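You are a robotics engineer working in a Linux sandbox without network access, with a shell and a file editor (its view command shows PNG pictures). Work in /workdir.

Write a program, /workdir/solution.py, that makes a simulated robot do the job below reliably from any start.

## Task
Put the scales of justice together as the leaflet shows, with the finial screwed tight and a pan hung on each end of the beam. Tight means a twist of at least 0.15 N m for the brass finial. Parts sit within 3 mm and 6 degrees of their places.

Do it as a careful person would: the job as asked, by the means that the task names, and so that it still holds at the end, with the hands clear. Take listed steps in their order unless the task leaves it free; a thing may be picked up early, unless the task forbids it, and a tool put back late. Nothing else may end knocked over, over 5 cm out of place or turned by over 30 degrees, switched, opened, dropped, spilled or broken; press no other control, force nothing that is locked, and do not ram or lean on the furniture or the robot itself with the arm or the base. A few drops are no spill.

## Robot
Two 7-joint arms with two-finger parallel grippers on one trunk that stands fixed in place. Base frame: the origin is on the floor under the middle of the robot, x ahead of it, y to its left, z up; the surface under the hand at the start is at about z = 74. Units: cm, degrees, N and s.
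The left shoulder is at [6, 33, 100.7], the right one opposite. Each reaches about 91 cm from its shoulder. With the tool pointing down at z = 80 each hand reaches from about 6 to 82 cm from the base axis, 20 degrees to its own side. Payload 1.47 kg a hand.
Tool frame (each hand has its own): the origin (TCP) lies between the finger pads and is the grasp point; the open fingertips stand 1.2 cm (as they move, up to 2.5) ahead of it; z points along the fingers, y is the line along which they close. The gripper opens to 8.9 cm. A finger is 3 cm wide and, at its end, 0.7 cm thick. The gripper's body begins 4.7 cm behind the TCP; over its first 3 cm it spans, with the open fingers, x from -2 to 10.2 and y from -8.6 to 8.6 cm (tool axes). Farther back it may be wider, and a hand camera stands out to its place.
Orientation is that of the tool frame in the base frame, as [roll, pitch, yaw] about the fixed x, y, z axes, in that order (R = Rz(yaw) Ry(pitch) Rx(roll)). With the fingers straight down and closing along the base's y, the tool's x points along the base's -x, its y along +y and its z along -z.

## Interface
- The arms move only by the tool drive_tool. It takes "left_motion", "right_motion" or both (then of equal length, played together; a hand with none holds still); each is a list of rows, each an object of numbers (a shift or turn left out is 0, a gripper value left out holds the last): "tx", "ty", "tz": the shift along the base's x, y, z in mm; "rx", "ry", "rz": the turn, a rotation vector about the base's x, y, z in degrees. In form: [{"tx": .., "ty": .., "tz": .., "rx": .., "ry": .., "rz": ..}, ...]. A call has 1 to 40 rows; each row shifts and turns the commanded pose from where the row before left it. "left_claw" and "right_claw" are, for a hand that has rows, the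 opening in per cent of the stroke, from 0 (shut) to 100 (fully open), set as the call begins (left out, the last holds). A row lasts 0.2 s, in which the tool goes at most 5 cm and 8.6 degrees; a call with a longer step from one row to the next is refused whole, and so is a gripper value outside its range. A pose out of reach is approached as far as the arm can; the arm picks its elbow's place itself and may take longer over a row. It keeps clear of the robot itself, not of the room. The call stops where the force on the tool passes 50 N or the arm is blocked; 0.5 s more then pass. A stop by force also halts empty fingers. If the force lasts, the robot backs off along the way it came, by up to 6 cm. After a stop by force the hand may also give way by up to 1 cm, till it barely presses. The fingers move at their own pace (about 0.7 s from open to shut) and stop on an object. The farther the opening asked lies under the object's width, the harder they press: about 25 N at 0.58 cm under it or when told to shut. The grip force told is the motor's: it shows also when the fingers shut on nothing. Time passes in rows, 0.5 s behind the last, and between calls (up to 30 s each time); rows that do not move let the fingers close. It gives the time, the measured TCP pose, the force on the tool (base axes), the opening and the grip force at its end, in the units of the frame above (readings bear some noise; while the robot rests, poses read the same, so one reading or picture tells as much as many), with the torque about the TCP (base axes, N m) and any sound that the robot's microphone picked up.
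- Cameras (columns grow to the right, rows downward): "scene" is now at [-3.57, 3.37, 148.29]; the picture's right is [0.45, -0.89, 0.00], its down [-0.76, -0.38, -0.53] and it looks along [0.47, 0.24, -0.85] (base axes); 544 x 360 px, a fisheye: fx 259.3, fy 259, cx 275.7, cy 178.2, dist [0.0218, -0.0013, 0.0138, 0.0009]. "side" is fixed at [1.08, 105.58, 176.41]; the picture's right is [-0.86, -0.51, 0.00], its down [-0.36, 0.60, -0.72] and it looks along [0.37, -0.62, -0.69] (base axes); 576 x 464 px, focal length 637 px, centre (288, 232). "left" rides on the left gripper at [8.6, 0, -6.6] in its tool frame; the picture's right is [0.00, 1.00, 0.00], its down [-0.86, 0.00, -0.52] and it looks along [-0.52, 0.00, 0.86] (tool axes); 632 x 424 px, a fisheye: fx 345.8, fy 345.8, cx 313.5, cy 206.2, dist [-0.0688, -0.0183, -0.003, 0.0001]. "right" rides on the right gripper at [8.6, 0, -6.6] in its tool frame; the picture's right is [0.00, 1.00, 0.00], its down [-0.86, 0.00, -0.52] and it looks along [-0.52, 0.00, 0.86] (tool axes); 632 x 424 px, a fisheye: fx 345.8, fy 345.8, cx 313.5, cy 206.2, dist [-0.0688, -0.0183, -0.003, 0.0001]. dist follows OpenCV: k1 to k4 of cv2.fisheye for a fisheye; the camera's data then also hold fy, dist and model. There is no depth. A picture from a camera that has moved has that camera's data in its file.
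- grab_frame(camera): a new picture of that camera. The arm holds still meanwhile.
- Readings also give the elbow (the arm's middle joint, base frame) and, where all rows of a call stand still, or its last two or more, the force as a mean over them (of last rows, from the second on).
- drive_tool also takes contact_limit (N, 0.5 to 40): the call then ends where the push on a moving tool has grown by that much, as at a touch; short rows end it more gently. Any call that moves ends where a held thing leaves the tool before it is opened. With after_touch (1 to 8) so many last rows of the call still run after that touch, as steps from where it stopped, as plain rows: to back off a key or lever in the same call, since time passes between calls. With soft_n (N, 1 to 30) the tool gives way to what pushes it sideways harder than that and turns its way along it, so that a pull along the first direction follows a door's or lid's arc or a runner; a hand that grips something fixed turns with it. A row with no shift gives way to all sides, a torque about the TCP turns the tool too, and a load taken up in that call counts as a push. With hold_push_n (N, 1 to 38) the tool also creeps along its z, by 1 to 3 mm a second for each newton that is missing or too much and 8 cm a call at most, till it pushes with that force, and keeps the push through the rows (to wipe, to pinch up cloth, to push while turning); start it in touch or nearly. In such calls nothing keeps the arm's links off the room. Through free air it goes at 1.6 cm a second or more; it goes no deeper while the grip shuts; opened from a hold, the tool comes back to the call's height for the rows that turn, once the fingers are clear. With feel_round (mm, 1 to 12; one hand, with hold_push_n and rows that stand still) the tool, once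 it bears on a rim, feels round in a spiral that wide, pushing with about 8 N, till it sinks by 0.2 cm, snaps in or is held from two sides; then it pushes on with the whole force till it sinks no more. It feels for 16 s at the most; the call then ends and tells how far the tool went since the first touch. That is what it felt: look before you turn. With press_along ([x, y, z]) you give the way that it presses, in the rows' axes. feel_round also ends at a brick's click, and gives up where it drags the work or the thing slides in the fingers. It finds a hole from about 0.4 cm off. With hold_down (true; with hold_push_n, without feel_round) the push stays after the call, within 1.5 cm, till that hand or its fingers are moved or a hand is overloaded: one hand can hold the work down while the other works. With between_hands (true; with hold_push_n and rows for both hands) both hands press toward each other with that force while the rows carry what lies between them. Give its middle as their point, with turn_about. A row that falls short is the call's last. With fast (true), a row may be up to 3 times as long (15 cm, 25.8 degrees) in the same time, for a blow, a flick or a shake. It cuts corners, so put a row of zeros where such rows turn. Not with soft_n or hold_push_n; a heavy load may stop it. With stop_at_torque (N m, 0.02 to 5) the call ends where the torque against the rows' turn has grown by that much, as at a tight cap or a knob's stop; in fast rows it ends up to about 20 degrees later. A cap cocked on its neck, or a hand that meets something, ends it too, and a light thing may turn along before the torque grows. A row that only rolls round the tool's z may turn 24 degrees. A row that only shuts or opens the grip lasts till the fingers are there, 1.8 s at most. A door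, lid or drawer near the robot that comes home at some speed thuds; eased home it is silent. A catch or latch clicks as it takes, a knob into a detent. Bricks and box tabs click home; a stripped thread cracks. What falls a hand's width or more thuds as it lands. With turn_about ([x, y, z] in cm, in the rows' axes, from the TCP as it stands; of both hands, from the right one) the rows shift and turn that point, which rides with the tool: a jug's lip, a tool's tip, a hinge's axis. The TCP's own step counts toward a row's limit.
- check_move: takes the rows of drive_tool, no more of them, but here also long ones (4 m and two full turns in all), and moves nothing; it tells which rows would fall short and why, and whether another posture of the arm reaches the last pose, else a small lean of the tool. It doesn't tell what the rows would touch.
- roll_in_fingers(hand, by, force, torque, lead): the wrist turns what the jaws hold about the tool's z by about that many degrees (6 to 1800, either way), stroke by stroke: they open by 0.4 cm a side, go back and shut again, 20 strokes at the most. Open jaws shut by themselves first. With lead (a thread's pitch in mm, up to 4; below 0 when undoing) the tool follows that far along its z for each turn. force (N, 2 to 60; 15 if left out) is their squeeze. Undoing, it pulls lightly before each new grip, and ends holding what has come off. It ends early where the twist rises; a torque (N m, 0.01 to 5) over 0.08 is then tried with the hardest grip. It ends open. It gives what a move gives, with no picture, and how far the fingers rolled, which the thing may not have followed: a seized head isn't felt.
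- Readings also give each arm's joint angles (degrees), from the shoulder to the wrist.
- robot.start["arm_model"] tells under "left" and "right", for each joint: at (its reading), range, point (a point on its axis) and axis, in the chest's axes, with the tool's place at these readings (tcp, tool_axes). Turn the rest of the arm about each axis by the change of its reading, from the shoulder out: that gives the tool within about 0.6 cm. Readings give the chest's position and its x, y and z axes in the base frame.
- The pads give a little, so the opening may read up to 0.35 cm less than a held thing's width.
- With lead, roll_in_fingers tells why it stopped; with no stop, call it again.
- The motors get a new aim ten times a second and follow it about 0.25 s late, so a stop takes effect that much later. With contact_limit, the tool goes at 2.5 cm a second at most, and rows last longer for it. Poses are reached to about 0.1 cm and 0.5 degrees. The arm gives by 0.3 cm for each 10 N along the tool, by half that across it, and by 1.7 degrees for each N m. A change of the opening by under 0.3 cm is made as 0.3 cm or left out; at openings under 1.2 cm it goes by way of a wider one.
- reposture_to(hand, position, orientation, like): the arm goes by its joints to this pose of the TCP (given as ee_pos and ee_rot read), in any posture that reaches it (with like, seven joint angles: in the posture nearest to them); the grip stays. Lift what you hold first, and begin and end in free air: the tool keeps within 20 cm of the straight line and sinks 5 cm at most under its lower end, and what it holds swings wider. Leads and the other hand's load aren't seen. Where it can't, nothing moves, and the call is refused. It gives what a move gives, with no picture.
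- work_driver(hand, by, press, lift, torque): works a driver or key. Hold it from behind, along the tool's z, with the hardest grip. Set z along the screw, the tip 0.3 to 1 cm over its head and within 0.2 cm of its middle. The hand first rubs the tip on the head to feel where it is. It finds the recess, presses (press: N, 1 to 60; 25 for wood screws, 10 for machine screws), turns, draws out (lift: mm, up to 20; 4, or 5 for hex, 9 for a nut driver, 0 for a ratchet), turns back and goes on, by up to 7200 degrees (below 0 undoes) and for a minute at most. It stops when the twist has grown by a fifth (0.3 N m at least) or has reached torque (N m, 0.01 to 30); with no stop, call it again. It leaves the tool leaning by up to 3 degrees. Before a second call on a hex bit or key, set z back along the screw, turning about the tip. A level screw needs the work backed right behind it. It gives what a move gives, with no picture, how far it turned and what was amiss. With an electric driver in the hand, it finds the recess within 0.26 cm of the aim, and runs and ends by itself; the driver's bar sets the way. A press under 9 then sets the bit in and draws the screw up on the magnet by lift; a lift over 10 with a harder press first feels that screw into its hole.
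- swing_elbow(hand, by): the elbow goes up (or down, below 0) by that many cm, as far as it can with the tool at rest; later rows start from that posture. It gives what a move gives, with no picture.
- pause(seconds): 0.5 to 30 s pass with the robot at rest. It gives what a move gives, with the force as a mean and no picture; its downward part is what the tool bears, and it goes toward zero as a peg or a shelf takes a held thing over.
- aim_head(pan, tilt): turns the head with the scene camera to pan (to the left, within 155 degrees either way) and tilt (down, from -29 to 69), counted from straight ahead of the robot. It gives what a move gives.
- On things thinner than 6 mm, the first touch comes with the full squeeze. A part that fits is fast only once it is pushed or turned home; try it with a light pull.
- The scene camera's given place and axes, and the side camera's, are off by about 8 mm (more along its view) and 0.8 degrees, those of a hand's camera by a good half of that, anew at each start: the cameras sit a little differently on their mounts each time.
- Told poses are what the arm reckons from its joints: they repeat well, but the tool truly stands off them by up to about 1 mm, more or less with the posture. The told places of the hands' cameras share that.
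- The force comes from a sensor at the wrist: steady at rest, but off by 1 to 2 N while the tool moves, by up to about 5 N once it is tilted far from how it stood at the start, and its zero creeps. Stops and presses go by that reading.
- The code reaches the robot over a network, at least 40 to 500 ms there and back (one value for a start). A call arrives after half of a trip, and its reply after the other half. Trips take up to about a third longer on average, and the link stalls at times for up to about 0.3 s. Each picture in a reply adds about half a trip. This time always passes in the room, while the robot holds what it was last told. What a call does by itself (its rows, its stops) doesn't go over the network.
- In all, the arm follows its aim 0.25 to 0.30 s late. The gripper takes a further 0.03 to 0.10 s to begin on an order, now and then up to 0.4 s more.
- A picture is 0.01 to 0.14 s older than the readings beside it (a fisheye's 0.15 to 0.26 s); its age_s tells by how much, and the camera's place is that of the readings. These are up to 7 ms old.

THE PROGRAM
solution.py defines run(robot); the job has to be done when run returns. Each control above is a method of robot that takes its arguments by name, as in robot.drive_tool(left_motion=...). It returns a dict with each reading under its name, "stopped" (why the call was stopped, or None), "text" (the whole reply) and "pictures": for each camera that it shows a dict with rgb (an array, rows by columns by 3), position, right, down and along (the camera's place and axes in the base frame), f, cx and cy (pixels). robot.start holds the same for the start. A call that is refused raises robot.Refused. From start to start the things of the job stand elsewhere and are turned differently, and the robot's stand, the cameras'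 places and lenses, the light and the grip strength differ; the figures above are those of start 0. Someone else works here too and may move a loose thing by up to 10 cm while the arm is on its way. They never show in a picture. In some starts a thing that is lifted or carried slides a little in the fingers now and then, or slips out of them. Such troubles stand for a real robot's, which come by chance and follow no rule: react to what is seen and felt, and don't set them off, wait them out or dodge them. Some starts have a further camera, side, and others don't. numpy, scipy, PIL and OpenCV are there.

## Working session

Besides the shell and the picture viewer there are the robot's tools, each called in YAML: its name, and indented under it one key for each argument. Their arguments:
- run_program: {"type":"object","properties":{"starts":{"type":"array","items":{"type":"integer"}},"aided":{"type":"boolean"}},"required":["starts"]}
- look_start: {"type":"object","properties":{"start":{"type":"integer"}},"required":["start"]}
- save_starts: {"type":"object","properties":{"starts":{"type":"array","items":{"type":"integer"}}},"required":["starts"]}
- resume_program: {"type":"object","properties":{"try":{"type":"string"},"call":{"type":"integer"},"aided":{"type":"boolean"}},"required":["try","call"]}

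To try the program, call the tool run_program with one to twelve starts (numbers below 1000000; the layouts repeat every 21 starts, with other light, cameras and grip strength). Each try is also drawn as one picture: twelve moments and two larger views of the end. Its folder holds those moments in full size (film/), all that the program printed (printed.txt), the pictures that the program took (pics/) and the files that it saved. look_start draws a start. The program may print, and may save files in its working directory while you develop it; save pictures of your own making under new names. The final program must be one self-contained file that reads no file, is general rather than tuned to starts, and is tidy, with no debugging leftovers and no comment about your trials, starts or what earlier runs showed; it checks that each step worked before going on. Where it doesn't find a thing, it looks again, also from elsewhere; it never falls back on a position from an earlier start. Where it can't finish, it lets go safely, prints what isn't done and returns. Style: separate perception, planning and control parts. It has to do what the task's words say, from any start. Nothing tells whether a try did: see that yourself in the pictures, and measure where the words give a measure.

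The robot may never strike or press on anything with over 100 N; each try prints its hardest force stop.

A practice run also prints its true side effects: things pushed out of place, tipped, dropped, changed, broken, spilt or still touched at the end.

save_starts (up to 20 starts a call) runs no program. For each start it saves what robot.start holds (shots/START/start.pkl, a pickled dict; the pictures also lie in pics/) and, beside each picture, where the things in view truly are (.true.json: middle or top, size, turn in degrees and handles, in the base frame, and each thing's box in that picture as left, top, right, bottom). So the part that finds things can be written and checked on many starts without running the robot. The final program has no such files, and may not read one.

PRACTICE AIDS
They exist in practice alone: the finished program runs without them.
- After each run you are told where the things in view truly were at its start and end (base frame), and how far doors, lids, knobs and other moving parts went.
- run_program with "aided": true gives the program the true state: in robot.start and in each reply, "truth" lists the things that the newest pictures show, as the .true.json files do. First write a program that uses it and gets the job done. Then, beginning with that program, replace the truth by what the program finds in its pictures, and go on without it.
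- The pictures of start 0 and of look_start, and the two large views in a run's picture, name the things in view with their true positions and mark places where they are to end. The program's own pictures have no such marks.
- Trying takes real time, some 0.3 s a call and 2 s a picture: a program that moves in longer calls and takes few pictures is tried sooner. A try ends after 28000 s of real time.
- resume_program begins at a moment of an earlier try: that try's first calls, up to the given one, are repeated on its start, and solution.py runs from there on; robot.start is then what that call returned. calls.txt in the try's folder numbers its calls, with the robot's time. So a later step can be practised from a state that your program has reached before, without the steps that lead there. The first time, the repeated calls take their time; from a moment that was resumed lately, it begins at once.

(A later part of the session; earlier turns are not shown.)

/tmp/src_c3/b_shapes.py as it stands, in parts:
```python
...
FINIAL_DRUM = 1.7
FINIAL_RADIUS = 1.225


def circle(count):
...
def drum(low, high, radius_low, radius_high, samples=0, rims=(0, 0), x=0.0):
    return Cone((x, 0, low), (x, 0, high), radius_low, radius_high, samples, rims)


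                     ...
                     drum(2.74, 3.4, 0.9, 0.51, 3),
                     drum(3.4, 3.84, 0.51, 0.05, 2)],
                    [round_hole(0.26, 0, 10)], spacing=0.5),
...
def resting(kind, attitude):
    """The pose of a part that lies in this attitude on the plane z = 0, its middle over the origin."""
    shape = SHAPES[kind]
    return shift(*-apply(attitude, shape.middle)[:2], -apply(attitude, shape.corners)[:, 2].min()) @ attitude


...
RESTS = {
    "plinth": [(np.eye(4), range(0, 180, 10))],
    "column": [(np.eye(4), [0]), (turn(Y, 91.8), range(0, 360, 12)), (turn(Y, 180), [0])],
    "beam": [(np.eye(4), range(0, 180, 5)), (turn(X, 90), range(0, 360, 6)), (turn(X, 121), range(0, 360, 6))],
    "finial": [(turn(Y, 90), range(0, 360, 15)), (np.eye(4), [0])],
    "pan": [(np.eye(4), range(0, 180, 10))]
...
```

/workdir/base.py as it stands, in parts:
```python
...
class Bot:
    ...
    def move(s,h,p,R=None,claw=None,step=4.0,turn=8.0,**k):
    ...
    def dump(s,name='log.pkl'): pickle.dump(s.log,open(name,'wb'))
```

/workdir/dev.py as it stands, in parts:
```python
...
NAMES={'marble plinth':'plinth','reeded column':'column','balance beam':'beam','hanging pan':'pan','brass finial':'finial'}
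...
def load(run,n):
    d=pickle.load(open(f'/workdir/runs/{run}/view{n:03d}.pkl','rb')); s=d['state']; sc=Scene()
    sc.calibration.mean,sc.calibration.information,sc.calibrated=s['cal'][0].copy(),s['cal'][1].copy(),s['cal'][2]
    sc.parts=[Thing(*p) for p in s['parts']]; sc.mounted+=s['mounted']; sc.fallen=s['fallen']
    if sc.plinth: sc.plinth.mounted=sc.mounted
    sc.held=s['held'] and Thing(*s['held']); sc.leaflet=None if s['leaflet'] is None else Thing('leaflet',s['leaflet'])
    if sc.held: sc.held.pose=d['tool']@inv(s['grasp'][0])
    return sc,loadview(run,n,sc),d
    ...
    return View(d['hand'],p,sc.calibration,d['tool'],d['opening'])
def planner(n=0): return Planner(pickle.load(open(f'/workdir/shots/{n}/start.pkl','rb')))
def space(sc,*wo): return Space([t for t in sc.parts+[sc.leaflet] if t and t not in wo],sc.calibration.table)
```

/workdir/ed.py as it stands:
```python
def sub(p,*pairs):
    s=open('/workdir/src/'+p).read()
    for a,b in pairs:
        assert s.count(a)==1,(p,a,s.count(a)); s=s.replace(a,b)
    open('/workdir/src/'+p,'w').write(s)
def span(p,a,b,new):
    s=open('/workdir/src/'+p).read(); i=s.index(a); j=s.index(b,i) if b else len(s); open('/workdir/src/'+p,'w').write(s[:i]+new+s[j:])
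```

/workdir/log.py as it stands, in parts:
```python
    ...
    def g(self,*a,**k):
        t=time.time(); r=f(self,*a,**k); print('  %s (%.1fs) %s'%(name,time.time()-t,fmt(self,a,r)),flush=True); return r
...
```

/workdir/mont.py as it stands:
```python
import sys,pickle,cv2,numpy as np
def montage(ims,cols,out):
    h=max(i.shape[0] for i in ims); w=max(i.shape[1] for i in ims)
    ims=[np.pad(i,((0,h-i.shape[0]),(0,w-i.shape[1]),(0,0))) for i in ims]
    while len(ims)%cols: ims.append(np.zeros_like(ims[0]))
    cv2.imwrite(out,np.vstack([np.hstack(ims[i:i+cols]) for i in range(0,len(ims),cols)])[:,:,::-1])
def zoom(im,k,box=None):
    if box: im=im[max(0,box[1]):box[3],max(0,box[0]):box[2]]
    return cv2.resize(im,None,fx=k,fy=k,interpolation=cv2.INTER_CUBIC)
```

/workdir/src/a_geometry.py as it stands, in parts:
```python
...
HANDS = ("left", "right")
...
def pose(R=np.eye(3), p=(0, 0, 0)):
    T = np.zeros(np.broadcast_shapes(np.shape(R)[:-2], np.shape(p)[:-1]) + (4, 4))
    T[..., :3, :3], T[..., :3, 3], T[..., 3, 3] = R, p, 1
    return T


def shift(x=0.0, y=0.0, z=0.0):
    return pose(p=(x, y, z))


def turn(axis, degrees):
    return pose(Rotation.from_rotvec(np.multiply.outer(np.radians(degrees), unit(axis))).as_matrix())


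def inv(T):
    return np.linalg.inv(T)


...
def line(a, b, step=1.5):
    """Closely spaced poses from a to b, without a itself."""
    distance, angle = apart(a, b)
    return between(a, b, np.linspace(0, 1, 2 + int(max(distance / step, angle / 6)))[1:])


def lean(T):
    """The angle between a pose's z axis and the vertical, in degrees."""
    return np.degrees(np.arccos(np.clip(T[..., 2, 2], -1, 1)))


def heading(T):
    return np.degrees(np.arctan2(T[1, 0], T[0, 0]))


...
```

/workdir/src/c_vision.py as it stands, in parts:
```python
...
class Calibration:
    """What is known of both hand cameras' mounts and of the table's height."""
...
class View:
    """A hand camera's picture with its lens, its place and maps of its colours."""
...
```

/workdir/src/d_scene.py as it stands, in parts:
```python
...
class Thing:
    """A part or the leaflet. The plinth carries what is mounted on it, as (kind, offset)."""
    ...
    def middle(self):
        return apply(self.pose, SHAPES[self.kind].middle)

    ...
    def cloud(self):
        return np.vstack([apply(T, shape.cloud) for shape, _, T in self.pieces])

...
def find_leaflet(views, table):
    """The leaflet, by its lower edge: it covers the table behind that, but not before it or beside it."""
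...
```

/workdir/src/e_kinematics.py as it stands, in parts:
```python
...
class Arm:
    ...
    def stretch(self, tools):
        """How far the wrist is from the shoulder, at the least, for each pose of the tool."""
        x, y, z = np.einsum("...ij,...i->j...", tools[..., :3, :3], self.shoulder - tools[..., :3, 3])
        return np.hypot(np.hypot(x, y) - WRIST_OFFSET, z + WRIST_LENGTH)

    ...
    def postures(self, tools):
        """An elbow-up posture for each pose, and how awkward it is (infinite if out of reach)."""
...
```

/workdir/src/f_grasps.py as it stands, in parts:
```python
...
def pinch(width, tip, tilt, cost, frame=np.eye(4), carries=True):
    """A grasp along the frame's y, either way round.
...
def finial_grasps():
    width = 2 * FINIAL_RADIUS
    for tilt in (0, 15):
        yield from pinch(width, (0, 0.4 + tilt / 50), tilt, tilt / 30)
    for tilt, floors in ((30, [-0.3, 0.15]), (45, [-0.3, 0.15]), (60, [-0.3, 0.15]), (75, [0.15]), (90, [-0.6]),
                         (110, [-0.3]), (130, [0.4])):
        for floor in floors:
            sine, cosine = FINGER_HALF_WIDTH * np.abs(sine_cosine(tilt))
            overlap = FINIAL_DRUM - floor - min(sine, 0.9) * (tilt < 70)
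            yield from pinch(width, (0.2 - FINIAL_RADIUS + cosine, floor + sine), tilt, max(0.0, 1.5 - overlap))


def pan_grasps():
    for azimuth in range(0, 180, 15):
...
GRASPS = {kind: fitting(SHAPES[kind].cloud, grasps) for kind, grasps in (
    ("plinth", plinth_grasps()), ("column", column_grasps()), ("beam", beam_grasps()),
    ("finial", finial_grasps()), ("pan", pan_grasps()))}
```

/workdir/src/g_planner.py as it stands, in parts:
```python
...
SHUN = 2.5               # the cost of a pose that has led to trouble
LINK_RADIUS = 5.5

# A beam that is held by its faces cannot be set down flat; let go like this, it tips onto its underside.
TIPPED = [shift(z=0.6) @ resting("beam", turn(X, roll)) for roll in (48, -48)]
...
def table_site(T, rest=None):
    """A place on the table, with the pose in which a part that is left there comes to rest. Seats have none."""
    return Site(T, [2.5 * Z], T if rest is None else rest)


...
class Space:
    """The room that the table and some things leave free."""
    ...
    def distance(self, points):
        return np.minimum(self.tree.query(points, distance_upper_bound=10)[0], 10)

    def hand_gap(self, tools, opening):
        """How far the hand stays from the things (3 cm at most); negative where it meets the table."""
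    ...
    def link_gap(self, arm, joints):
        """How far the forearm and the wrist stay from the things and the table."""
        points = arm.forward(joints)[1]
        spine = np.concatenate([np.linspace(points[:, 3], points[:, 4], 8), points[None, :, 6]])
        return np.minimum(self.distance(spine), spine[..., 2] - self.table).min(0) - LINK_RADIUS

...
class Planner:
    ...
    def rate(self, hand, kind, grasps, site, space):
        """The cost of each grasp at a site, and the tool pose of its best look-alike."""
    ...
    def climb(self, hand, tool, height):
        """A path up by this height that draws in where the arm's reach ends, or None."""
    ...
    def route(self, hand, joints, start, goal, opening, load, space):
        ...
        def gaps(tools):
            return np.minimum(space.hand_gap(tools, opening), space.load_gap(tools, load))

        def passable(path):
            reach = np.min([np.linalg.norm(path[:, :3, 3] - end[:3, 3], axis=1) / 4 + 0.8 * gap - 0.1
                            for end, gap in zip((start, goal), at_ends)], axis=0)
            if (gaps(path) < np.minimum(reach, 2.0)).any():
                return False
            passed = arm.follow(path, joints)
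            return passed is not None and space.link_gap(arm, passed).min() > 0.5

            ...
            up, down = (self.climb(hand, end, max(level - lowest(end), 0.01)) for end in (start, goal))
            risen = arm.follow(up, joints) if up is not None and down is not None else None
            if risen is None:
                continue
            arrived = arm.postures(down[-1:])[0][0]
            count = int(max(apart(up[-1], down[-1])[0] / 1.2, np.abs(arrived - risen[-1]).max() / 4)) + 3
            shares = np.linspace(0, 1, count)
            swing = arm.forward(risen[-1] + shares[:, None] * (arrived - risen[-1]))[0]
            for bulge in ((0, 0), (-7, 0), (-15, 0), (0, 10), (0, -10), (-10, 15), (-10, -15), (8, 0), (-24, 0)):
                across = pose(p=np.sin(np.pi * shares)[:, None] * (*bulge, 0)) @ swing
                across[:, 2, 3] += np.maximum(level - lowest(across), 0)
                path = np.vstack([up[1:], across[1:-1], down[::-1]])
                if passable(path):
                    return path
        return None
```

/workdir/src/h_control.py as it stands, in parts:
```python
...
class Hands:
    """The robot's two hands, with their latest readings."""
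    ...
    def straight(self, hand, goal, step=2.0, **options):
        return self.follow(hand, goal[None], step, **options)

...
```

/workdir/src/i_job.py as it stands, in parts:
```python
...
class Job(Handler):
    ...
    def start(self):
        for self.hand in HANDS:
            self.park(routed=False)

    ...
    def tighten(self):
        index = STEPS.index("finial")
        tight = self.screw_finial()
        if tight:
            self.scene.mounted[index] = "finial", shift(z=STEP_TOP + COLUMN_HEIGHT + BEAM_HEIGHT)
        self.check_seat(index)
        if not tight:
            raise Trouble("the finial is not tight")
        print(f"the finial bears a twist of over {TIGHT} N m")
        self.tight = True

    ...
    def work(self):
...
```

View /workdir/runs/021_start23/film.png

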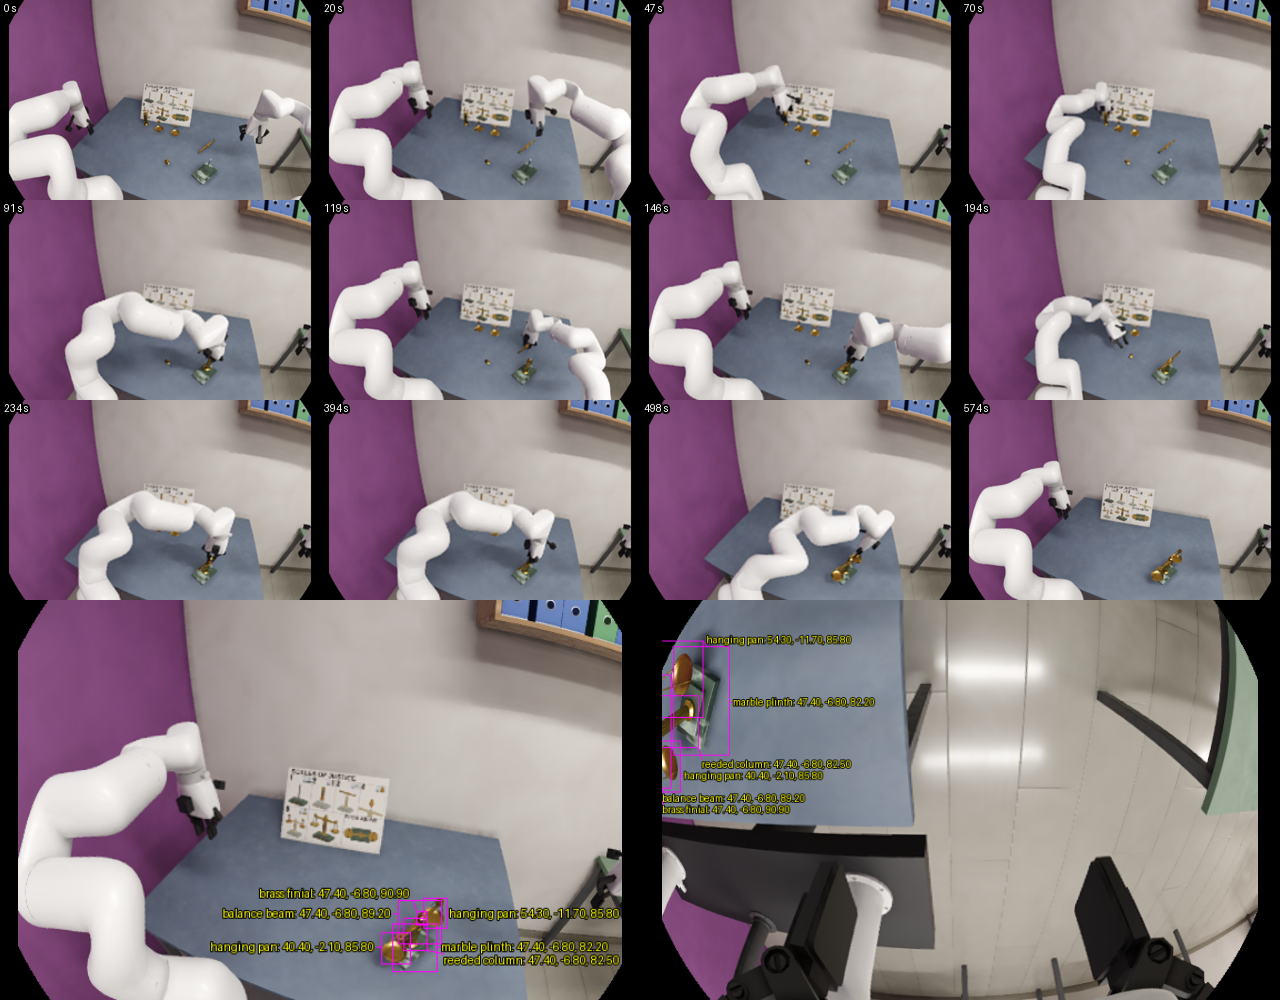

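```bash
cd /workdir && cat > mock.py <<'E'
"""Offline kinematic mock: perfect perception, random drops and moves."""
import os; os.environ['OMP_NUM_THREADS']='1'; os.environ['OPENBLAS_NUM_THREADS']='1'
exec(open('/workdir/dev.py').read())
import traceback
def layout(n):
    st=pickle.load(open(f'/workdir/shots/{n}/start.pkl','rb'))
    if os.path.exists(f'/workdir/layouts.pkl'): return st,pickle.load(open('/workdir/layouts.pkl','rb'))[n]
    raise SystemExit('no layouts')
class MHands(Hands):
    def __init__(s,job,start):
        s.job=job; s.readings=start; s.T={h:Hands.tool(s,h) for h in HANDS}; s.J={h:Hands.joints(s,h) for h in HANDS}; s.W={h:8.9 for h in HANDS}; s.next=0; s.time=0
    def tool(s,h): return s.T[h].copy()
    def joints(s,h): return s.J[h].copy()
    def opening(s,h): return s.W[h]
    def follow(s,h,path,step=3.5,**o):
        job=s.job; arm=job.planner.arms[h]
        pts=np.vstack([line(a,b) for a,b in zip([s.T[h]]+list(path),path)])
        drop=None
        if job.scene.held and len(path)>6 and job.drops>0 and job.rng.random()<job.pdrop: drop=job.rng.integers(2,len(pts))
        near=job.space().hand_gap(pts,s.W[h]).min()
        if near<-0.05: job.note('  HAND HITS %.2f %s'%(near,traceback.extract_stack()[-3].name+'/'+traceback.extract_stack()[-2].name))
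        for i,T in enumerate(pts):
            J=arm.follow(T[None],s.J[h])
            if J is None: J=arm.follow(np.array([T,T,T]),s.J[h]) 
            if J is None: job.note('  SHORT'); return 'short'
            s.J[h]=J[-1]; s.T[h]=T.copy()
            if i==drop:
                job.drops-=1; s.W[h]=0; job.fall(job.scene.held,T@inv(job.grasp.tool)); return 'left'
    def reposture(s,h,g,j): s.T[h]=g.copy(); s.J[h]=j.copy()
    def open(s,h,o): s.W[h]=min(o,8.9) if o>0 else s.next
    def feel(s,h): pass
    def screw(s,*a): return True
    def bears_twist(s,*a): return True
class MScene(Scene):
    def survey(s,views):
        s.parts+=s.hidden; s.hidden=[]
        for p in s.parts: p.mounted=s.mounted if p.kind=='plinth' else []
    def update(s,v): pass
    def locate(s,t,v,rise=0): return True
    def locate_plinth(s,v): return True
    def locate_held(s,v): pass
    def deviation(s,i,v): return np.eye(4)
class MJob(Job):
    def __init__(s,n,seed=0,drops=0,moves=0,verbose=False):
        st,parts=layout(n)
        class R: start=st
        Job.__init__(s,R); s.hands=MHands(s,st); s.scene=MScene(); s.rng=np.random.default_rng(seed*100+n)
        s.scene.hidden=[Thing(k,T.copy()) for k,T in parts if k!='leaflet']; s.scene.leaflet=Thing('leaflet',dict(parts)['leaflet'])
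        s.drops,s.moves,s.pdrop,s.notes,s.verbose=drops,moves,0.3,[],verbose; s.picks=0
    def note(s,*a):
        s.notes.append(' '.join(map(str,a)))
        if s.verbose: _print(*a,flush=True)
    def view(s): return None
    def valid(s,t):
        c=t.cloud
        return Space([p for p in s.scene.parts+s.scene.hidden+[s.scene.leaflet] if p is not t],74).distance(c).min()>0.3 and 25<t.middle[0] and -50<t.middle[1]<70
    def fall(s,thing,T):
        t=Thing(thing.kind,T); at=t.middle
        if t.kind=='plinth': t.mounted=s.scene.mounted
        while True:
            att=RESTS[t.kind][s.rng.integers(len(RESTS[t.kind]))][0]
            t.pose=shift(*(at[:2]+s.rng.normal(0,4,2)),74)@turn(Z,s.rng.uniform(0,360))@resting(t.kind,att)
            if s.valid(t): break
        s.scene.hidden.append(t); s.note('  FALLS',t.kind,t.middle.round(1),'lean %.0f'%lean(t.pose))
    def pick(s,thing,move):
        s.hands.next=move.grasp.width; s.picks+=1
        if s.moves and s.rng.random()<0.3:
            s.moves-=1; T=thing.pose
            while True:
                a=s.rng.uniform(0,7); thing.pose=shift(9*np.cos(a),9*np.sin(a))@T
                if s.valid(thing): break
            s.note('  MOVED',thing.kind,thing.middle.round(1))
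        if s.verbose: _print('  pick',thing.kind,move.hand,'cost %.1f tilt %.0f w %.1f'%(move.cost,180-lean(move.tool),move.grasp.width),move.tool[:3,3].round(1),'->','seat' if move.site.rest is None else 'table',move.site.pose[:3,3].round(1),'lean %.0f'%lean(move.site.pose))
        Job.pick(s,thing,move)
    def lower(s,goal,beyond=0.7):
        s.hands.straight(s.hand,goal); return 0.0
    def drop_off(s):
        h=s.scene.held; Job.drop_off(s); s.fall(h,s.tool)
_print=print
def trial(n,**k):
    global print
    job=MJob(n,**k); t=time.time()
    print=lambda *a: None if str(a[0]).startswith(('the column sits','the beam sits','the pan sits','the finial sits','the finial bears')) else job.note(*a)
    try: job.work()
    except Exception: job.note(traceback.format_exc())
    print=_print
    from itertools import groupby
    _print(n,k,'%.0fs'%(time.time()-t),'picks',job.picks,'|',' | '.join(m.strip()+('' if c==1 else ' x%d'%c) for m,c in [(m,len(list(g))) for m,g in groupby(job.notes)])[:1500],flush=True)
    return job
if __name__=='__main__':
    a=sys.argv
    for n in eval(a[1]): trial(n,**eval('dict(%s)'%(a[2] if len(a)>2 else '')))
E
ls shots/0/pics; cat shots/0/pics/*scene.true.json | head -c 1500; ls runs/015_start21 runs/016_start33| head -30; cat t.py | head -30
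```

```text
000_left.json
000_left.png
000_left.true.json
000_right.json
000_right.png
000_right.true.json
000_scene.json
000_scene.png
000_scene.true.json
000_side.json
000_side.png
000_side.true.json
{"time_s": 0.0, "things": [{"name": "marble plinth", "centre": [66.9, 18.4, 82.2], "size": [13.6, 9.0, 16.4], "yaw": -72.0, "tilt": 0, "foot_top_z": [74.0, 90.4], "box": [302, 92, 339, 136]}, {"name": "reeded column", "centre": [76.3, 30.8, 79.5], "size": [4.0, 4.0, 11.0], "yaw": -131.0, "tilt": 0, "foot_top_z": [74.0, 85.0], "box": [296, 78, 308, 104]}, {"name": "balance beam", "centre": [46.7, 16.6, 75.2], "size": [18.3, 2.0, 2.5], "yaw": 3.0, "tilt": 0, "foot_top_z": [74.0, 76.5], "box": [294, 142, 315, 184]}, {"name": "hanging pan", "centre": [59.5, 62.9, 78.3], "size": [6.8, 6.9, 8.6], "yaw": -24.0, "tilt": 0, "foot_top_z": [74.0, 82.6], "box": [209, 86, 226, 108]}, {"name": "hanging pan", "centre": [54.7, -2.0, 78.3], "size": [6.8, 6.9, 8.6], "yaw": 138.0, "tilt": 0, "foot_top_z": [74.0, 82.6], "box": [352, 149, 372, 173]}, {"name": "brass finial", "centre": [66.5, 37.7, 75.2], "size": [2.5, 2.5, 3.8], "yaw": 56.0, "tilt": 90, "foot_top_z": [74.0, 76.5], "box": [273, 105, 282, 113]}]}runs/015_start21:
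calls.txt
film
film.png
pics
printed.txt
solution.py

runs/016_start33:
calls.txt
film
film.png
log.pkl
out.txt
pics
printed.txt
solution.py
from dev import *
sc=Scene(); V=[loadview('020_start21',n,sc) for n in range(1,7)]
t=time.time(); sc.survey(V); print(time.time()-t,[(p.kind,p.pose[:3,3]) for p in sc.parts],sc.missing)
ims=[]
for r,n in (('020_start21',3),('020_start21',2),('020_start21',6),('020_start23',1),('020_start24',3),('020_start32',4)):
    v=loadview(r,n,sc); im=v.rgb.copy(); im[v.maps['glare']>.5]=(255,0,255); ims.append(im[::1,::1])
montage([zoom(i,.66) for i in ims],3,'v/a.png')
sc,v,d=load('020_start32',27); P=planner(11); A=P.arms['left']
f=[p for p in sc.parts if p.kind=='finial'][0]
print(P.rate('left','finial',GRASPS['finial'],table_site(f.pose),space(sc,f))[0])
```

```bash
cd /workdir && cat > t.py <<'E'
from dev import *
out={}
names=set()
for n in range(21):
    things=[]
    for f in glob.glob(f'shots/{n}/pics/*.true.json'):
        for t in json.load(open(f))['things']:
            names.add(t['name'])
            if not any(t['name']==u['name'] and t['centre']==u['centre'] for u in things): things.append(t)
    parts=[]
    for t in things:
        if t['name'] not in NAMES: continue
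        k=NAMES[t['name']]; att=turn(Y,90) if k=='finial' and t['tilt']>45 else np.eye(4)
        parts.append((k,shift(*t['centre'][:2],74)@turn(Z,t['yaw'])@resting(k,att)))
    out[n]=parts; print(n,len(parts),end='; ')
print(names)
pickle.dump(out,open('layouts.pkl','wb'))
E
python3 t.py; ls runs/015_start22 runs/016_start34; head -c 1500 runs/016_start34/out.txt
```

```text
0 6; 1 6; 2 6; 3 6; 4 6; 5 6; 6 6; 7 6; 8 6; 9 6; 10 6; 11 6; 12 6; 13 6; 14 6; 15 6; 16 6; 17 6; 18 6; 19 6; 20 6; {'balance beam', 'hanging pan', 'marble plinth', 'brass finial', 'reeded column'}
runs/015_start22:
calls.txt
film
film.png
pics
printed.txt
solution.py

runs/016_start34:
calls.txt
film
film.png
log.pkl
out.txt
pics
printed.txt
solution.py
4.3 [-24.  -10.5  -2.4 109.6  -0.2  80.9 -26.6]
9.5 [-24.8 -10.6  -1.7 109.7  -0.1  80.9 -26.3]
11.9 None [0.06 0.6 ] [ -8. -12.   0. 134.  12.  24. -18.] [-14. -12.   6. 133.  14.  24. -18.]
17.3 None [0.03 0.38] [ 16.  13.  -0.  91. -15.  81. 109.] [ -4.  14.  23.  91. -20.  82. 113.]
24.9 None [0.06 0.39] [ -5.   9.   0.  97.  15.  76. -99.] [-34.  10.  31.  97.  10.  75. -96.]
30.1 None [0.08 0.22] [-27. -10.  -0. 110.  -0.  81. -27.] [-50. -11.  21. 110.   4.  81. -30.]
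swing 31.1 [-50. -11.  21. 110.   4.  81. -30.] None [0.07 0.22]
35.3 None [0.04 0.3 ] [ 27.  -0.   2. 119. -30.  34.  51.] [ -0.  -0.  30. 119. -31.  34.  51.]
40.1 None [0.12 0.36] [ 31.  24.   1.  75. -12.  84. 104.] [ 12.  26.  28.  74. -24.  86. 110.]
47.7 None [0.07 0.35] [ 21.  21.   1.  81.  15.  78. -91.] [-24.  36.  66.  80. -18.  79. -71.]
53.6 None [0.05 0.14] [-25. -10.  -1. 110.  -0.  81. -26.] [-66. -13.  34. 109.   7.  82. -33.]
swing 54.6 [-66. -13.  34. 109.   7.  82. -33.] None [0.07 0.22]
```

```bash
cd /workdir && ls runs/015_start22/pics | head -20; cat runs/015_start22/pics/*.json | head -c 700; echo; cat runs/015_start22/solution.py | tail -30; grep -h "survey" runs/02*/out.txt | grep -o "leaflet.*cal"; ls /tmp/*.py /tmp/*.pkl 2>/dev/null
```

```text
000_left.json
000_left.png
000_right.json
000_right.png
000_scene.json
000_scene.png
000_side.json
000_side.png
009_left.json
009_left.png
013_left.json
013_left.png
017_left.json
017_left.png
023_right.json
023_right.png
{"position": [40.5, 37.95, 113.08], "right": [0.0007, 1.0, -0.0001], "down": [0.8563, -0.0005, 0.5166], "along": [0.5166, -0.0005, -0.8563], "f": 345.8, "cx": 313.5, "cy": 206.2, "fy": 345.8, "dist": [-0.0688, -0.0183, -0.003, 0.0001], "model": "fisheye", "age_s": 0.22}{"position": [36.61, -9.22, 111.2], "right": [-0.0002, 1.0, -0.0001], "down": [0.8565, 0.0002, 0.5161], "along": [0.5161, -0.0001, -0.8565], "f": 345.8, "cx": 313.5, "cy": 206.2, "fy": 345.8, "dist": [-0.0688, -0.0183, -0.003, 0.0001], "model": "fisheye", "age_s": 0.171}{"position": [-0.82, 1.67, 151.43], "right": [0.1755, -0.9845, 0.0], "down": [-0.5939, -0.1059, -0.7975], "along": [0.7852, 0.14, -0.6033], "f": 259.3, "cx": 2
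                  orientation=Rotation.from_matrix(goal[:3, :3]).as_euler("xyz", degrees=True).tolist())

    def open(self, hand, opening):
        self.drive(hand, [{}], **{hand + "_claw": float(min(100, 100 * opening / FULL_OPENING))})

    def pause(self, seconds):
        self.call("pause", seconds=seconds)

    def picture(self, hand):
        self.pause(0.5)
        return self.call("grab_frame", camera=hand)["pictures"][hand]


import pickle
SURVEY={"left":[((56,40,103),0,40),((58,22,103),90,15),((58,32,103),-90,15)],
        "right":[((56,-8,103),0,40),((58,8,103),-90,15),((58,-2,103),90,15)]}
PARK={"left":hand_down((40,52,108)),"right":hand_down((40,-52,108))}
def run(robot):
    H=Hands(robot); P=Planner(robot.start); S=Space([],74); log=[]
    for h in HANDS:
        H.straight(h,shift(z=108-H.tool(h)[2,3])@H.tool(h))
        H.reposture(h,PARK[h],P.arms[h].postures(PARK[h][None])[0][0]); print(H.readings['time_s'],H.joints(h))
    for h in HANDS:
        for g in [hand_down(*a) for a in SURVEY[h]]+[PARK[h]]:
            path=P.route(h,H.joints(h),H.tool(h),g,8.9,np.zeros((0,3)),S)
            q=P.arms[h].follow(path,H.joints(h))[-1]
            st=H.follow(h,path); print(H.readings['time_s'],st,np.round(apart(H.tool(h),g),2),q.round(),H.joints(h).round())
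            if g is not PARK[h]:
                p=dict(H.picture(h)); p['cam']=h; p['hands']={k:(H.tool(k),H.opening(k)) for k in HANDS}; p['truth']=H.readings.get('truth'); log.append(p)
    pickle.dump(log,open('log.pkl','wb'))
leaflet [85.5  16.   74.01] yaw 12.0 lean 0.0 cal
leaflet [85.5  16.   74.01] yaw 12.0 lean 0.0 cal
leaflet [85.5  16.   74.01] yaw 12.0 lean 0.0 cal
leaflet [85.5  30.5  73.98] yaw 3.0 lean 0.0 cal
leaflet [87.   15.5  73.93] yaw 3.0 lean 0.0 cal
leaflet [88.5   7.5  73.96] yaw 6.0 lean 0.0 cal
leaflet [88.5   7.5  73.96] yaw 6.0 lean 0.0 cal
leaflet [85.5  30.5  73.98] yaw 3.0 lean 0.0 cal
leaflet [88.5   7.5  73.95] yaw 6.0 lean 0.0 cal
```

```bash
cd /workdir && cat > t.py <<'E'
from dev import *
from PIL import Image
L=pickle.load(open('layouts.pkl','rb'))
for s in range(21,38):
    d=glob.glob(f'runs/01[56]_start{s}')[0]; cal=Calibration(); V=[]
    for f in sorted(glob.glob(d+'/pics/0*_left.json')+glob.glob(d+'/pics/0*_right.json')):
        if '000_' in f: continue
        p=json.load(open(f)); p['rgb']=np.array(Image.open(f[:-4]+'png').convert('RGB')); h='left' if 'left' in f else 'right'
        cam=pose(np.column_stack([p[k] for k in ("right", "down", "along")]),p['position'])
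        tool=cam@inv(pose(np.column_stack([[0,1,0],[-.856,0,-.516],[-.516,0,.856]]),[8.6,0,-6.6]))
        V.append(View(h,p,cal,tool,8.9))
    lf=find_leaflet(V,74); print(s-21,lf and (lf.pose[:3,3],heading(lf.pose)))
    L[s-21].append(('leaflet',lf.pose))
for n in range(17,21):
    x=max(Thing(*p).cloud[:,0].max() for p in L[n]); L[n].append(('leaflet',shift(max(x+3,85),18,74)))
pickle.dump(L,open('layouts.pkl','wb'))
E
python3 t.py && (python3 mock.py "range(0,21,2)" > /tmp/m0.txt & python3 mock.py "range(1,21,2)" > /tmp/m1.txt; wait; cat /tmp/m0.txt /tmp/m1.txt)
```

```text
0 (array([85.5, 16. , 74. ]), np.float64(11.999999999987999))
1 (array([84., 12., 74.]), np.float64(0.0))
2 (array([85.5, 29.5, 74. ]), np.float64(4.4999999999955))
3 (array([86.5, 15.5, 74. ]), np.float64(2.9999999999969997))
4 (array([85.5, 29. , 74. ]), np.float64(8.999999999991))
5 (array([87.5, 14. , 74. ]), np.float64(-2.9999999999969997))
6 (array([88.5, 17. , 74. ]), np.float64(2.9999999999969997))
7 (array([84.5, 30.5, 74. ]), np.float64(0.0))
8 (array([92., 14., 74.]), np.float64(5.999999999993999))
9 (array([82.5,  0.5, 74. ]), np.float64(7.4999999999924984))
10 (array([89.,  0., 74.]), np.float64(7.4999999999924984))
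11 (array([88.5,  7. , 74. ]), np.float64(5.999999999993999))
12 (array([86. ,  8.5, 74. ]), np.float64(8.999999999991))
13 (array([88., 12., 74.]), np.float64(7.4999999999924984))
14 (array([85., 11., 74.]), np.float64(2.9999999999969997))
15 (array([86. ,  7.5, 74. ]), np.float64(7.4999999999924984))
16 (array([87. ,  8.5, 74. ]), np.float64(11.999999999987999))
0 {} 43s picks 8 | there is no clear way for the left hand x2 | The scales are put together.
2 {} 34s picks 7 | there is no clear way for the left hand | The scales are put together.
4 {} 27s picks 7 | The scales are put together.
6 {} 117s picks 2 | the finial is out of reach x16 | Not done: finial, tightening, pan, pan, inspection
8 {} 35s picks 6 | The scales are put together.
10 {} 29s picks 6 | The scales are put together.
12 {} 21s picks 6 | The scales are put together.
14 {} 38s picks 6 | The scales are put together.
16 {} 39s picks 6 | The scales are put together.
18 {} 34s picks 7 | SHORT | The scales are put together.
20 {} 38s picks 7 | The scales are put together.
1 {} 29s picks 7 | The scales are put together.
3 {} 27s picks 7 | The scales are put together.
5 {} 29s picks 7 | the plinth has been brought within reach | SHORT | The scales are put together.
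7 {} 25s picks 7 | the plinth has been brought within reach | SHORT | The scales are put together.
9 {} 37s picks 7 | The scales are put together.
11 {} 42s picks 8 | The scales are put together.
13 {} 32s picks 8 | The scales are put together.
15 {} 38s picks 5 | The scales are put together.
17 {} 27s picks 6 | The scales are put together.
19 {} 40s picks 7 | The scales are put together.
```

```bash
cd /workdir && cat > t.py <<'E'
from mock import *
import mock
st,parts=layout(6)
for k,T in parts: print(k,Thing(k,T).middle,heading(T),T[:3,2])
mock.PATIENCE=1
j=trial(6,verbose=True)
f=[p for p in j.scene.parts if p.kind=='finial'][0]
for h in HANDS:
    print(j.planner.rate(h,'finial',GRASPS['finial'],table_site(f.pose),j.space(f))[0])
    print(j.planner.rate(h,'finial',GRASPS['finial'],table_site(f.pose),j.space(*j.scene.parts))[0])
E
python3 t.py
```

```text
plinth [65.4 21.3 82.2] 158.999999999841 [0. 0. 1.]
column [46.3 24.5 79.5] 149.99999999985 [0. 0. 1.]
beam [71.1  -4.   75.24] 84.99999999991499 [0. 0. 1.]
pan [57.  37.  78.3] -0.9999999999989999 [0. 0. 1.]
pan [61.5 -3.2 78.3] -37.999999999962 [0. 0. 1.]
finial [79.7   13.8   75.225] 75.999999999924 [0.242 0.97  0.   ]
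leaflet [97.987 17.497 87.25 ] 2.9999999999969997 [0. 0. 1.]
Not done: column, beam, finial, tightening, pan, pan, inspection
6 {'verbose': True} 1s picks 0 | Not done: column, beam, finial, tightening, pan, pan, inspection
[inf inf inf inf inf inf inf inf inf inf inf inf inf inf inf inf inf inf inf inf inf inf inf inf]
[inf inf inf inf inf inf inf inf inf inf inf inf inf inf inf inf inf inf inf inf inf inf inf inf]
[inf inf inf inf inf inf inf inf inf inf inf inf inf inf inf inf inf inf inf inf inf inf inf inf]
[inf inf inf inf inf inf inf inf inf inf inf inf inf inf inf inf inf inf inf inf inf inf inf inf]
```

```bash
cd /workdir && cat > t.py <<'E'
from mock import *
import mock
P=mock.Planner
_r=P.route
def route(s,hand,joints,start,goal,opening,load,space):
    r=_r(s,hand,joints,start,goal,opening,load,space)
    if r is None:
        print('NO ROUTE',hand,start[:3,3],goal[:3,3],'z',goal[:3,2],'x',goal[:3,0],len(load))
        arm=s.arms[hand]; print('  J goal',arm.postures(goal[None]),arm.stretch(goal))
        for hgt in (4,8,12,16,20):
            d=s.climb(hand,goal,hgt)
            if d is None: print('  climb none',hgt); continue
            J,c=arm.postures(d[-1:]); f=arm.follow(d[::-1],J[0])
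            print('  ',hgt,d[-1,:3,3],J[0].round(),c,f is not None and f[-1].round(), space.hand_gap(d,opening).min().round(2), f is not None and space.link_gap(arm,f).min().round(2))
    return r
P.route=route
trial(2,verbose=True); trial(0,verbose=True)
print(planner().arms['left'].low,planner().arms['left'].high)
E
python3 t.py
```

```text
  pick column left cost 5.0 tilt 12 w 3.2 [79.5 44.4 85.4] -> seat [47.4 -6.8 77. ] lean 0
  pick beam right cost 5.2 tilt 0 w 1.9 [69.8 -5.7 76.7] -> seat [47.4 -6.8 88. ] lean 0
  pick finial left cost 10.4 tilt 60 w 2.5 [48.  15.9 76.8] -> table [42. 20. 74.] lean 0
NO ROUTE left [ 44.  52. 108.] [42.979 11.079 80.789] z [ 0.623  0.602 -0.5  ] x [0.36  0.347 0.866] 0
  J goal (array([[ 56.364,  22.076,  -0.406, 130.901, -66.966,  67.726, 151.056]]), array([1.173])) 35.75255813909747
   4 [42.979 11.079 84.789] [ 57.  16.  -0. 132. -65.  70. 146.] [0.996] [ 57.  22.  -1. 131. -67.  68. 151.] 1.22 1.76
   8 [42.979 11.079 88.789] [ 57.  10.  -0. 132. -63.  73. 141.] [0.833] [ 57.  22.  -1. 131. -67.  68. 151.] 1.22 1.76
   12 [42.979 11.079 92.789] [ 58.   5.  -0. 132. -61.  76. 136.] [0.688] [ 57.  22.  -1. 131. -67.  67. 151.] 1.22 1.76
   16 [42.979 11.079 96.789] [ 58.   0.  -0. 130. -60.  79. 131.] [0.565] [ 57.  22.  -1. 131. -67.  67. 151.] 1.22 1.76
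   20 [ 42.979  11.079 100.789] [ 59.  -3.  -0. 128. -59.  82. 126.] [0.463] [ 58.  22.  -2. 131. -67.  67. 151.] 1.22 1.76
NO ROUTE left [ 44.  52. 108.] [42.979 11.079 80.789] z [ 0.623  0.602 -0.5  ] x [0.36  0.347 0.866] 0
  J goal (array([[ 56.364,  22.076,  -0.406, 130.901, -66.966,  67.726, 151.056]]), array([1.173])) 35.75255813909747
   4 [42.979 11.079 84.789] [ 57.  16.  -0. 132. -65.  70. 146.] [0.996] [ 57.  22.  -1. 131. -67.  68. 151.] 1.22 1.76
   8 [42.979 11.079 88.789] [ 57.  10.  -0. 132. -63.  73. 141.] [0.833] [ 57.  22.  -1. 131. -67.  68. 151.] 1.22 1.76
   12 [42.979 11.079 92.789] [ 58.   5.  -0. 132. -61.  76. 136.] [0.688] [ 57.  22.  -1. 131. -67.  67. 151.] 1.22 1.76
   16 [42.979 11.079 96.789] [ 58.   0.  -0. 130. -60.  79. 131.] [0.565] [ 57.  22.  -1. 131. -67.  67. 151.] 1.22 1.76
   20 [ 42.979  11.079 100.789] [ 59.  -3.  -0. 128. -59.  82. 126.] [0.463] [ 58.  22.  -2. 131. -67.  67. 151.] 1.22 1.76
there is no clear way for the left hand
  pick finial left cost 10.5 tilt 30 w 2.5 [48.2 16.1 77.1] -> table [54. 16. 74.] lean 0
  pick finial left cost 4.0 tilt 0 w 2.5 [54.  16.  76.9] -> seat [47.4 -6.8 89.5] lean 0
  pick pan left cost 5.5 tilt 12 w 2.2 [76.4 32.1 84.1] -> seat [40.4 -2.  81.4] lean 0
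  pick pan left cost 5.5 tilt 12 w 2.2 [75.8 19.4 84.1] -> seat [ 54.4 -11.6  81.4] lean 0
The scales are put together.
2 {'verbose': True} 38s picks 7 | there is no clear way for the left hand | The scales are put together.
  pick column left cost 4.7 tilt 12 w 3.2 [76.1 30.8 85.4] -> seat [66.9 18.4 77. ] lean 0
  pick beam left cost 4.9 tilt 0 w 1.9 [46.7 16.6 76.7] -> seat [66.9 18.4 88. ] lean 0
  pick finial left cost 13.2 tilt 0 w 2.5 [66.  36.9 76.7] -> table [40.1 16.  75.2] lean 90
  pick finial left cost 9.1 tilt 30 w 2.5 [42.8 16.  77.1] -> table [ 42. -16.  74.] lean 0
  pick finial left cost 4.0 tilt 0 w 2.5 [ 42.  -16.   76.9] -> seat [66.9 18.4 89.5] lean 0
  pick pan left cost 4.8 tilt 0 w 2.2 [54.7 -2.  84.2] -> seat [64.3 26.5 81.4] lean 0
  pick pan left cost 5.5 tilt 12 w 2.2 [59.3 62.4 84.1] -> seat [69.5 10.3 81.4] lean 0
NO ROUTE left [59.289 62.426 84.143] [70.98   4.164 94.193] z [ 0.198  0.064 -0.978] x [0.93  0.302 0.208] 406
  J goal (array([[26.512, 45.971, -0.091, 56.814, -8.922, 68.819, 47.088]]), array([0.223])) 62.063429964533256
   4 [70.98   4.164 98.193] [27. 47. -0. 49. -9. 76. 46.] [0.537] [27. 46. -0. 57. -9. 69. 47.] 3.0 4.5
   8 [ 69.608   4.772 102.193] [27. 43. -0. 49. -8. 80. 46.] [0.544] [27. 46. -0. 57. -9. 69. 47.] 3.0 4.5
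   12 [ 66.866   5.989 106.193] [27. 35. -0. 56. -9. 81. 46.] [0.261] [27. 46. -0. 57. -9. 69. 47.] 3.0 4.5
   16 [ 65.495   6.597 110.193] [27. 33. -0. 51. -8. 87. 45.] [0.425] [27. 46. -0. 57. -9. 69. 47.] 3.0 4.5
   20 [ 62.753   7.814 114.193] [27. 28. -0. 54. -8. 90. 45.] [0.343] [27. 46. -0. 57. -9. 69. 47.] 3.0 4.5
NO ROUTE left [ 44.  52. 108.] [70.98   4.164 94.193] z [ 0.198  0.064 -0.978] x [0.93  0.302 0.208] 406
  J goal (array([[26.512, 45.971, -0.091, 56.814, -8.922, 68.819, 47.088]]), array([0.223])) 62.063429964533256
   4 [70.98   4.164 98.193] [27. 47. -0. 49. -9. 76. 46.] [0.537] [27. 46. -0. 57. -9. 69. 47.] 3.0 4.5
   8 [ 69.608   4.772 102.193] [27. 43. -0. 49. -8. 80. 46.] [0.544] [27. 46. -0. 57. -9. 69. 47.] 3.0 4.5
   12 [ 66.866   5.989 106.193] [27. 35. -0. 56. -9. 81. 46.] [0.261] [27. 46. -0. 57. -9. 69. 47.] 3.0 4.5
   16 [ 65.495   6.597 110.193] [27. 33. -0. 51. -8. 87. 45.] [0.425] [27. 46. -0. 57. -9. 69. 47.] 3.0 4.5
   20 [ 62.753   7.814 114.193] [27. 28. -0. 54. -8. 90. 45.] [0.343] [27. 46. -0. 57. -9. 69. 47.] 3.0 4.5
there is no clear way for the left hand
NO ROUTE left [ 44.  52. 108.] [70.98   4.164 94.193] z [ 0.198  0.064 -0.978] x [0.93  0.302 0.208] 406
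  J goal (array([[26.512, 45.971, -0.091, 56.814, -8.922, 68.819, 47.088]]), array([0.223])) 62.063429964533256
   4 [70.98   4.164 98.193] [27. 47. -0. 49. -9. 76. 46.] [0.537] [27. 46. -0. 57. -9. 69. 47.] 3.0 4.5
   8 [ 69.608   4.772 102.193] [27. 43. -0. 49. -8. 80. 46.] [0.544] [27. 46. -0. 57. -9. 69. 47.] 3.0 4.5
   12 [ 66.866   5.989 106.193] [27. 35. -0. 56. -9. 81. 46.] [0.261] [27. 46. -0. 57. -9. 69. 47.] 3.0 4.5
   16 [ 65.495   6.597 110.193] [27. 33. -0. 51. -8. 87. 45.] [0.425] [27. 46. -0. 57. -9. 69. 47.] 3.0 4.5
   20 [ 62.753   7.814 114.193] [27. 28. -0. 54. -8. 90. 45.] [0.343] [27. 46. -0. 57. -9. 69. 47.] 3.0 4.5
NO ROUTE left [ 44.  52. 108.] [70.98   4.164 94.193] z [ 0.198  0.064 -0.978] x [0.93  0.302 0.208] 406
  J goal (array([[26.512, 45.971, -0.091, 56.814, -8.922, 68.819, 47.088]]), array([0.223])) 62.063429964533256
   4 [70.98   4.164 98.193] [27. 47. -0. 49. -9. 76. 46.] [0.537] [27. 46. -0. 57. -9. 69. 47.] 3.0 4.5
   8 [ 69.608   4.772 102.193] [27. 43. -0. 49. -8. 80. 46.] [0.544] [27. 46. -0. 57. -9. 69. 47.] 3.0 4.5
   12 [ 66.866   5.989 106.193] [27. 35. -0. 56. -9. 81. 46.] [0.261] [27. 46. -0. 57. -9. 69. 47.] 3.0 4.5
   16 [ 65.495   6.597 110.193] [27. 33. -0. 51. -8. 87. 45.] [0.425] [27. 46. -0. 57. -9. 69. 47.] 3.0 4.5
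   20 [ 62.753   7.814 114.193] [27. 28. -0. 54. -8. 90. 45.] [0.343] [27. 46. -0. 57. -9. 69. 47.] 3.0 4.5
there is no clear way for the left hand
  pick pan left cost 6.0 tilt 12 w 2.2 [49.5 -0.  84.1] -> seat [69.5 10.3 81.4] lean 0
The scales are put together.
0 {'verbose': True} 45s picks 8 | there is no clear way for the left hand x2 | The scales are put together.
[-175. -116. -175.   -3. -175.  -95. -175.] [175. 118. 175. 181. 175. 178. 175.]
```

```bash
cd /workdir && cat > t.py <<'E'
from mock import *
import mock,inspect
P=mock.Planner
src=open('src/g_planner.py').read(); src=src[src.index('    def route('):]
import textwrap
src=textwrap.dedent(src).replace("""        if (gaps(path) < np.minimum(reach, 2.0)).any():
""","""        if (gaps(path) < np.minimum(reach, 2.0)).any():
            i=np.argmin(gaps(path)-np.minimum(reach,2)); _print('   gap',i,len(path),path[i,:3,3],gaps(path)[i].round(2),reach[i].round(2),at_ends)
""").replace("        return passed is not None and","""        if passed is None:
            k=max(i for i in range(1,len(path)) if arm.follow(path[:i],joints) is not None); _print('   follow',k,len(path),arm.follow(path[:k],joints)[-1].round(),path[k,:3,3])
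        else: _print('   link',space.link_gap(arm,passed).min())
        return passed is not None and""").replace('def route','def route2')
exec(src,mock.__dict__)
_r=P.route; seen=[0]
def route(s,*a):
    r=_r(s,*a)
    if r is None and not seen[0]:
        seen[0]=1; print('NO ROUTE'); mock.route2(s,*a); raise SystemExit
    return r
P.route=route
for n in (2,0):
    seen[0]=0
    try: trial(n)
    except SystemExit: pass
E
python3 t.py | awk 'NR<14 || (NR>45 && NR<62)'
```

```text
NO ROUTE
   gap 46 50 [42.979 11.079 86.324] 1.22 2.26 [3.    1.221]
   gap 46 50 [42.979 11.079 86.324] 1.22 2.26 [3.    1.221]
   gap 46 50 [42.979 11.079 86.324] 1.22 2.26 [3.    1.221]
   gap 46 50 [42.979 11.079 86.324] 1.22 2.26 [3.    1.221]
   gap 46 50 [42.979 11.079 86.324] 1.22 2.26 [3.    1.221]
   gap 46 50 [42.979 11.079 86.324] 1.22 2.26 [3.    1.221]
   gap 46 50 [42.979 11.079 86.324] 1.22 2.26 [3.    1.221]
   gap 46 50 [42.979 11.079 86.324] 1.22 2.26 [3.    1.221]
   gap 46 50 [42.979 11.079 86.324] 1.22 2.26 [3.    1.221]
   gap 47 51 [42.979 11.079 86.717] 1.22 2.36 [3.    1.221]
   gap 47 51 [42.979 11.079 86.717] 1.22 2.36 [3.    1.221]
   gap 47 51 [42.979 11.079 86.717] 1.22 2.36 [3.    1.221]
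   gap 45 49 [42.979 11.079 85.859] 1.22 2.14 [3.    1.221]
NO ROUTE
   gap 50 58 [72.776 11.283 94.354] 0.88 4.14 [3. 3.]
   gap 45 58 [69.25  17.372 94.458] 0.04 5.63 [3. 3.]
   gap 43 58 [63.048 19.831 94.494] 0.02 6.69 [3. 3.]
   gap 52 58 [72.268 11.322 94.307] 0.41 4.12 [3. 3.]
   gap 49 58 [72.996  8.313 94.377] 1.47 3.45 [3. 3.]
   gap 50 58 [69.164 16.702 94.354] -0.01 5.47 [3. 3.]
   gap 33 58 [63.359 17.307 94.611] 0.04 6.1 [3. 3.]
   follow 29 58 [-0. 65. -5. 23. -5. 83. 42.] [80.292 36.962 94.626]
   gap 52 58 [66.414  8.883 94.307] 0.25 3.94 [3. 3.]
   gap 51 61 [71.479 11.897 99.34 ] 0.07 4.63 [3. 3.]
   gap 48 61 [68.353 15.54  99.403] 0.06 5.5 [3. 3.]
   gap 48 61 [64.067 15.54  99.403] 0.05 5.87 [3. 3.]
   gap 54 61 [70.646 10.177 99.27 ] 0.15 4.27 [3. 3.]
   gap 48 61 [72.104 10.182 99.403] 0.06 4.31 [3. 3.]
```

```bash
cd /workdir && python3 - <<'E'
from ed import *
sub('g_planner.py',
("""            reach = np.min([np.linalg.norm(path[:, :3, 3] - end[:3, 3], axis=1) / 4 + 0.8 * gap - 0.1
""","""            reach = np.min([np.linalg.norm((path[:, :3, 3] - end[:3, 3]) / (4, 4, 40), axis=1) + 0.7 * gap - 0.1
"""),
("""            for bulge in ((0, 0), (-7, 0), (-15, 0), (0, 10), (0, -10), (-10, 15), (-10, -15), (8, 0), (-24, 0)):
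                across = pose(p=np.sin(np.pi * shares)[:, None] * (*bulge, 0)) @ swing
""","""            bumps = np.sin(np.pi * np.array([shares, shares ** 2.5, (1 - shares) ** 2.5]))
            for detour in [(0, 0, 0)] + [np.outer(bump, (*bulge, 0)) for bulge in BULGES for bump in bumps]:
                across = pose(p=detour) @ swing
"""),
("""LINK_RADIUS = 5.5
""","""LINK_RADIUS = 5.5
BULGES = ((-7, 0), (0, 10), (0, -10), (-15, 0), (-10, 15), (-10, -15), (8, 0), (-24, 0))   # the detours of a route
"""))
sub('f_grasps.py',
("""tilt, max(0.0, 1.5 - overlap))
""","""tilt, max(0.0, 1.5 - overlap))
    for aside in (0, 0.8):
        yield from pinch(FINIAL_HEIGHT, (aside, -0.35), 0, 2.5, shift(z=FINIAL_HEIGHT / 2) @ turn(X, 90))
"""))
sub('b_shapes.py',("drum(3.4, 3.84, 0.51","drum(3.4, FINIAL_HEIGHT, 0.51"),("FINIAL_RADIUS = 1.225\n","FINIAL_RADIUS = 1.225\nFINIAL_HEIGHT = 3.84\n"))
E
sed -i "s/if J is None: job.note('  SHORT')/if J is None: job.note('  SHORT',traceback.extract_stack()[-3].name,traceback.extract_stack()[-2].name,T[:3,3].round(1),s.J[h].round(),arm.stretch(T).round(1))/" mock.py
(python3 mock.py "[0,2,6]" > /tmp/m0.txt & python3 mock.py "[5,7,18]" > /tmp/m1.txt; wait; cat /tmp/m0.txt /tmp/m1.txt)
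```

```text
0 {} 26s picks 7 | The scales are put together.
2 {} 36s picks 6 | The scales are put together.
6 {} 106s picks 2 | the finial is out of reach x16 | Not done: finial, tightening, pan, pan, inspection
5 {} 32s picks 7 | the plinth has been brought within reach | SHORT back_off straight [73.4 19.8 99.1] [ 16.  58. -20.  28.  17.  95.  -8.] 65.3 | The scales are put together.
7 {} 27s picks 7 | the plinth has been brought within reach | SHORT back_off straight [67.   1.7 99.1] [ 22.  56.  17.  31. -15.  94.   1.] 65.2 | The scales are put together.
18 {} 33s picks 7 | SHORT back_off straight [ 68.5   5.4 100.4] [ 17.  60.  32.  23. -28.  99.  -1.] 65.5 | The scales are put together.
```

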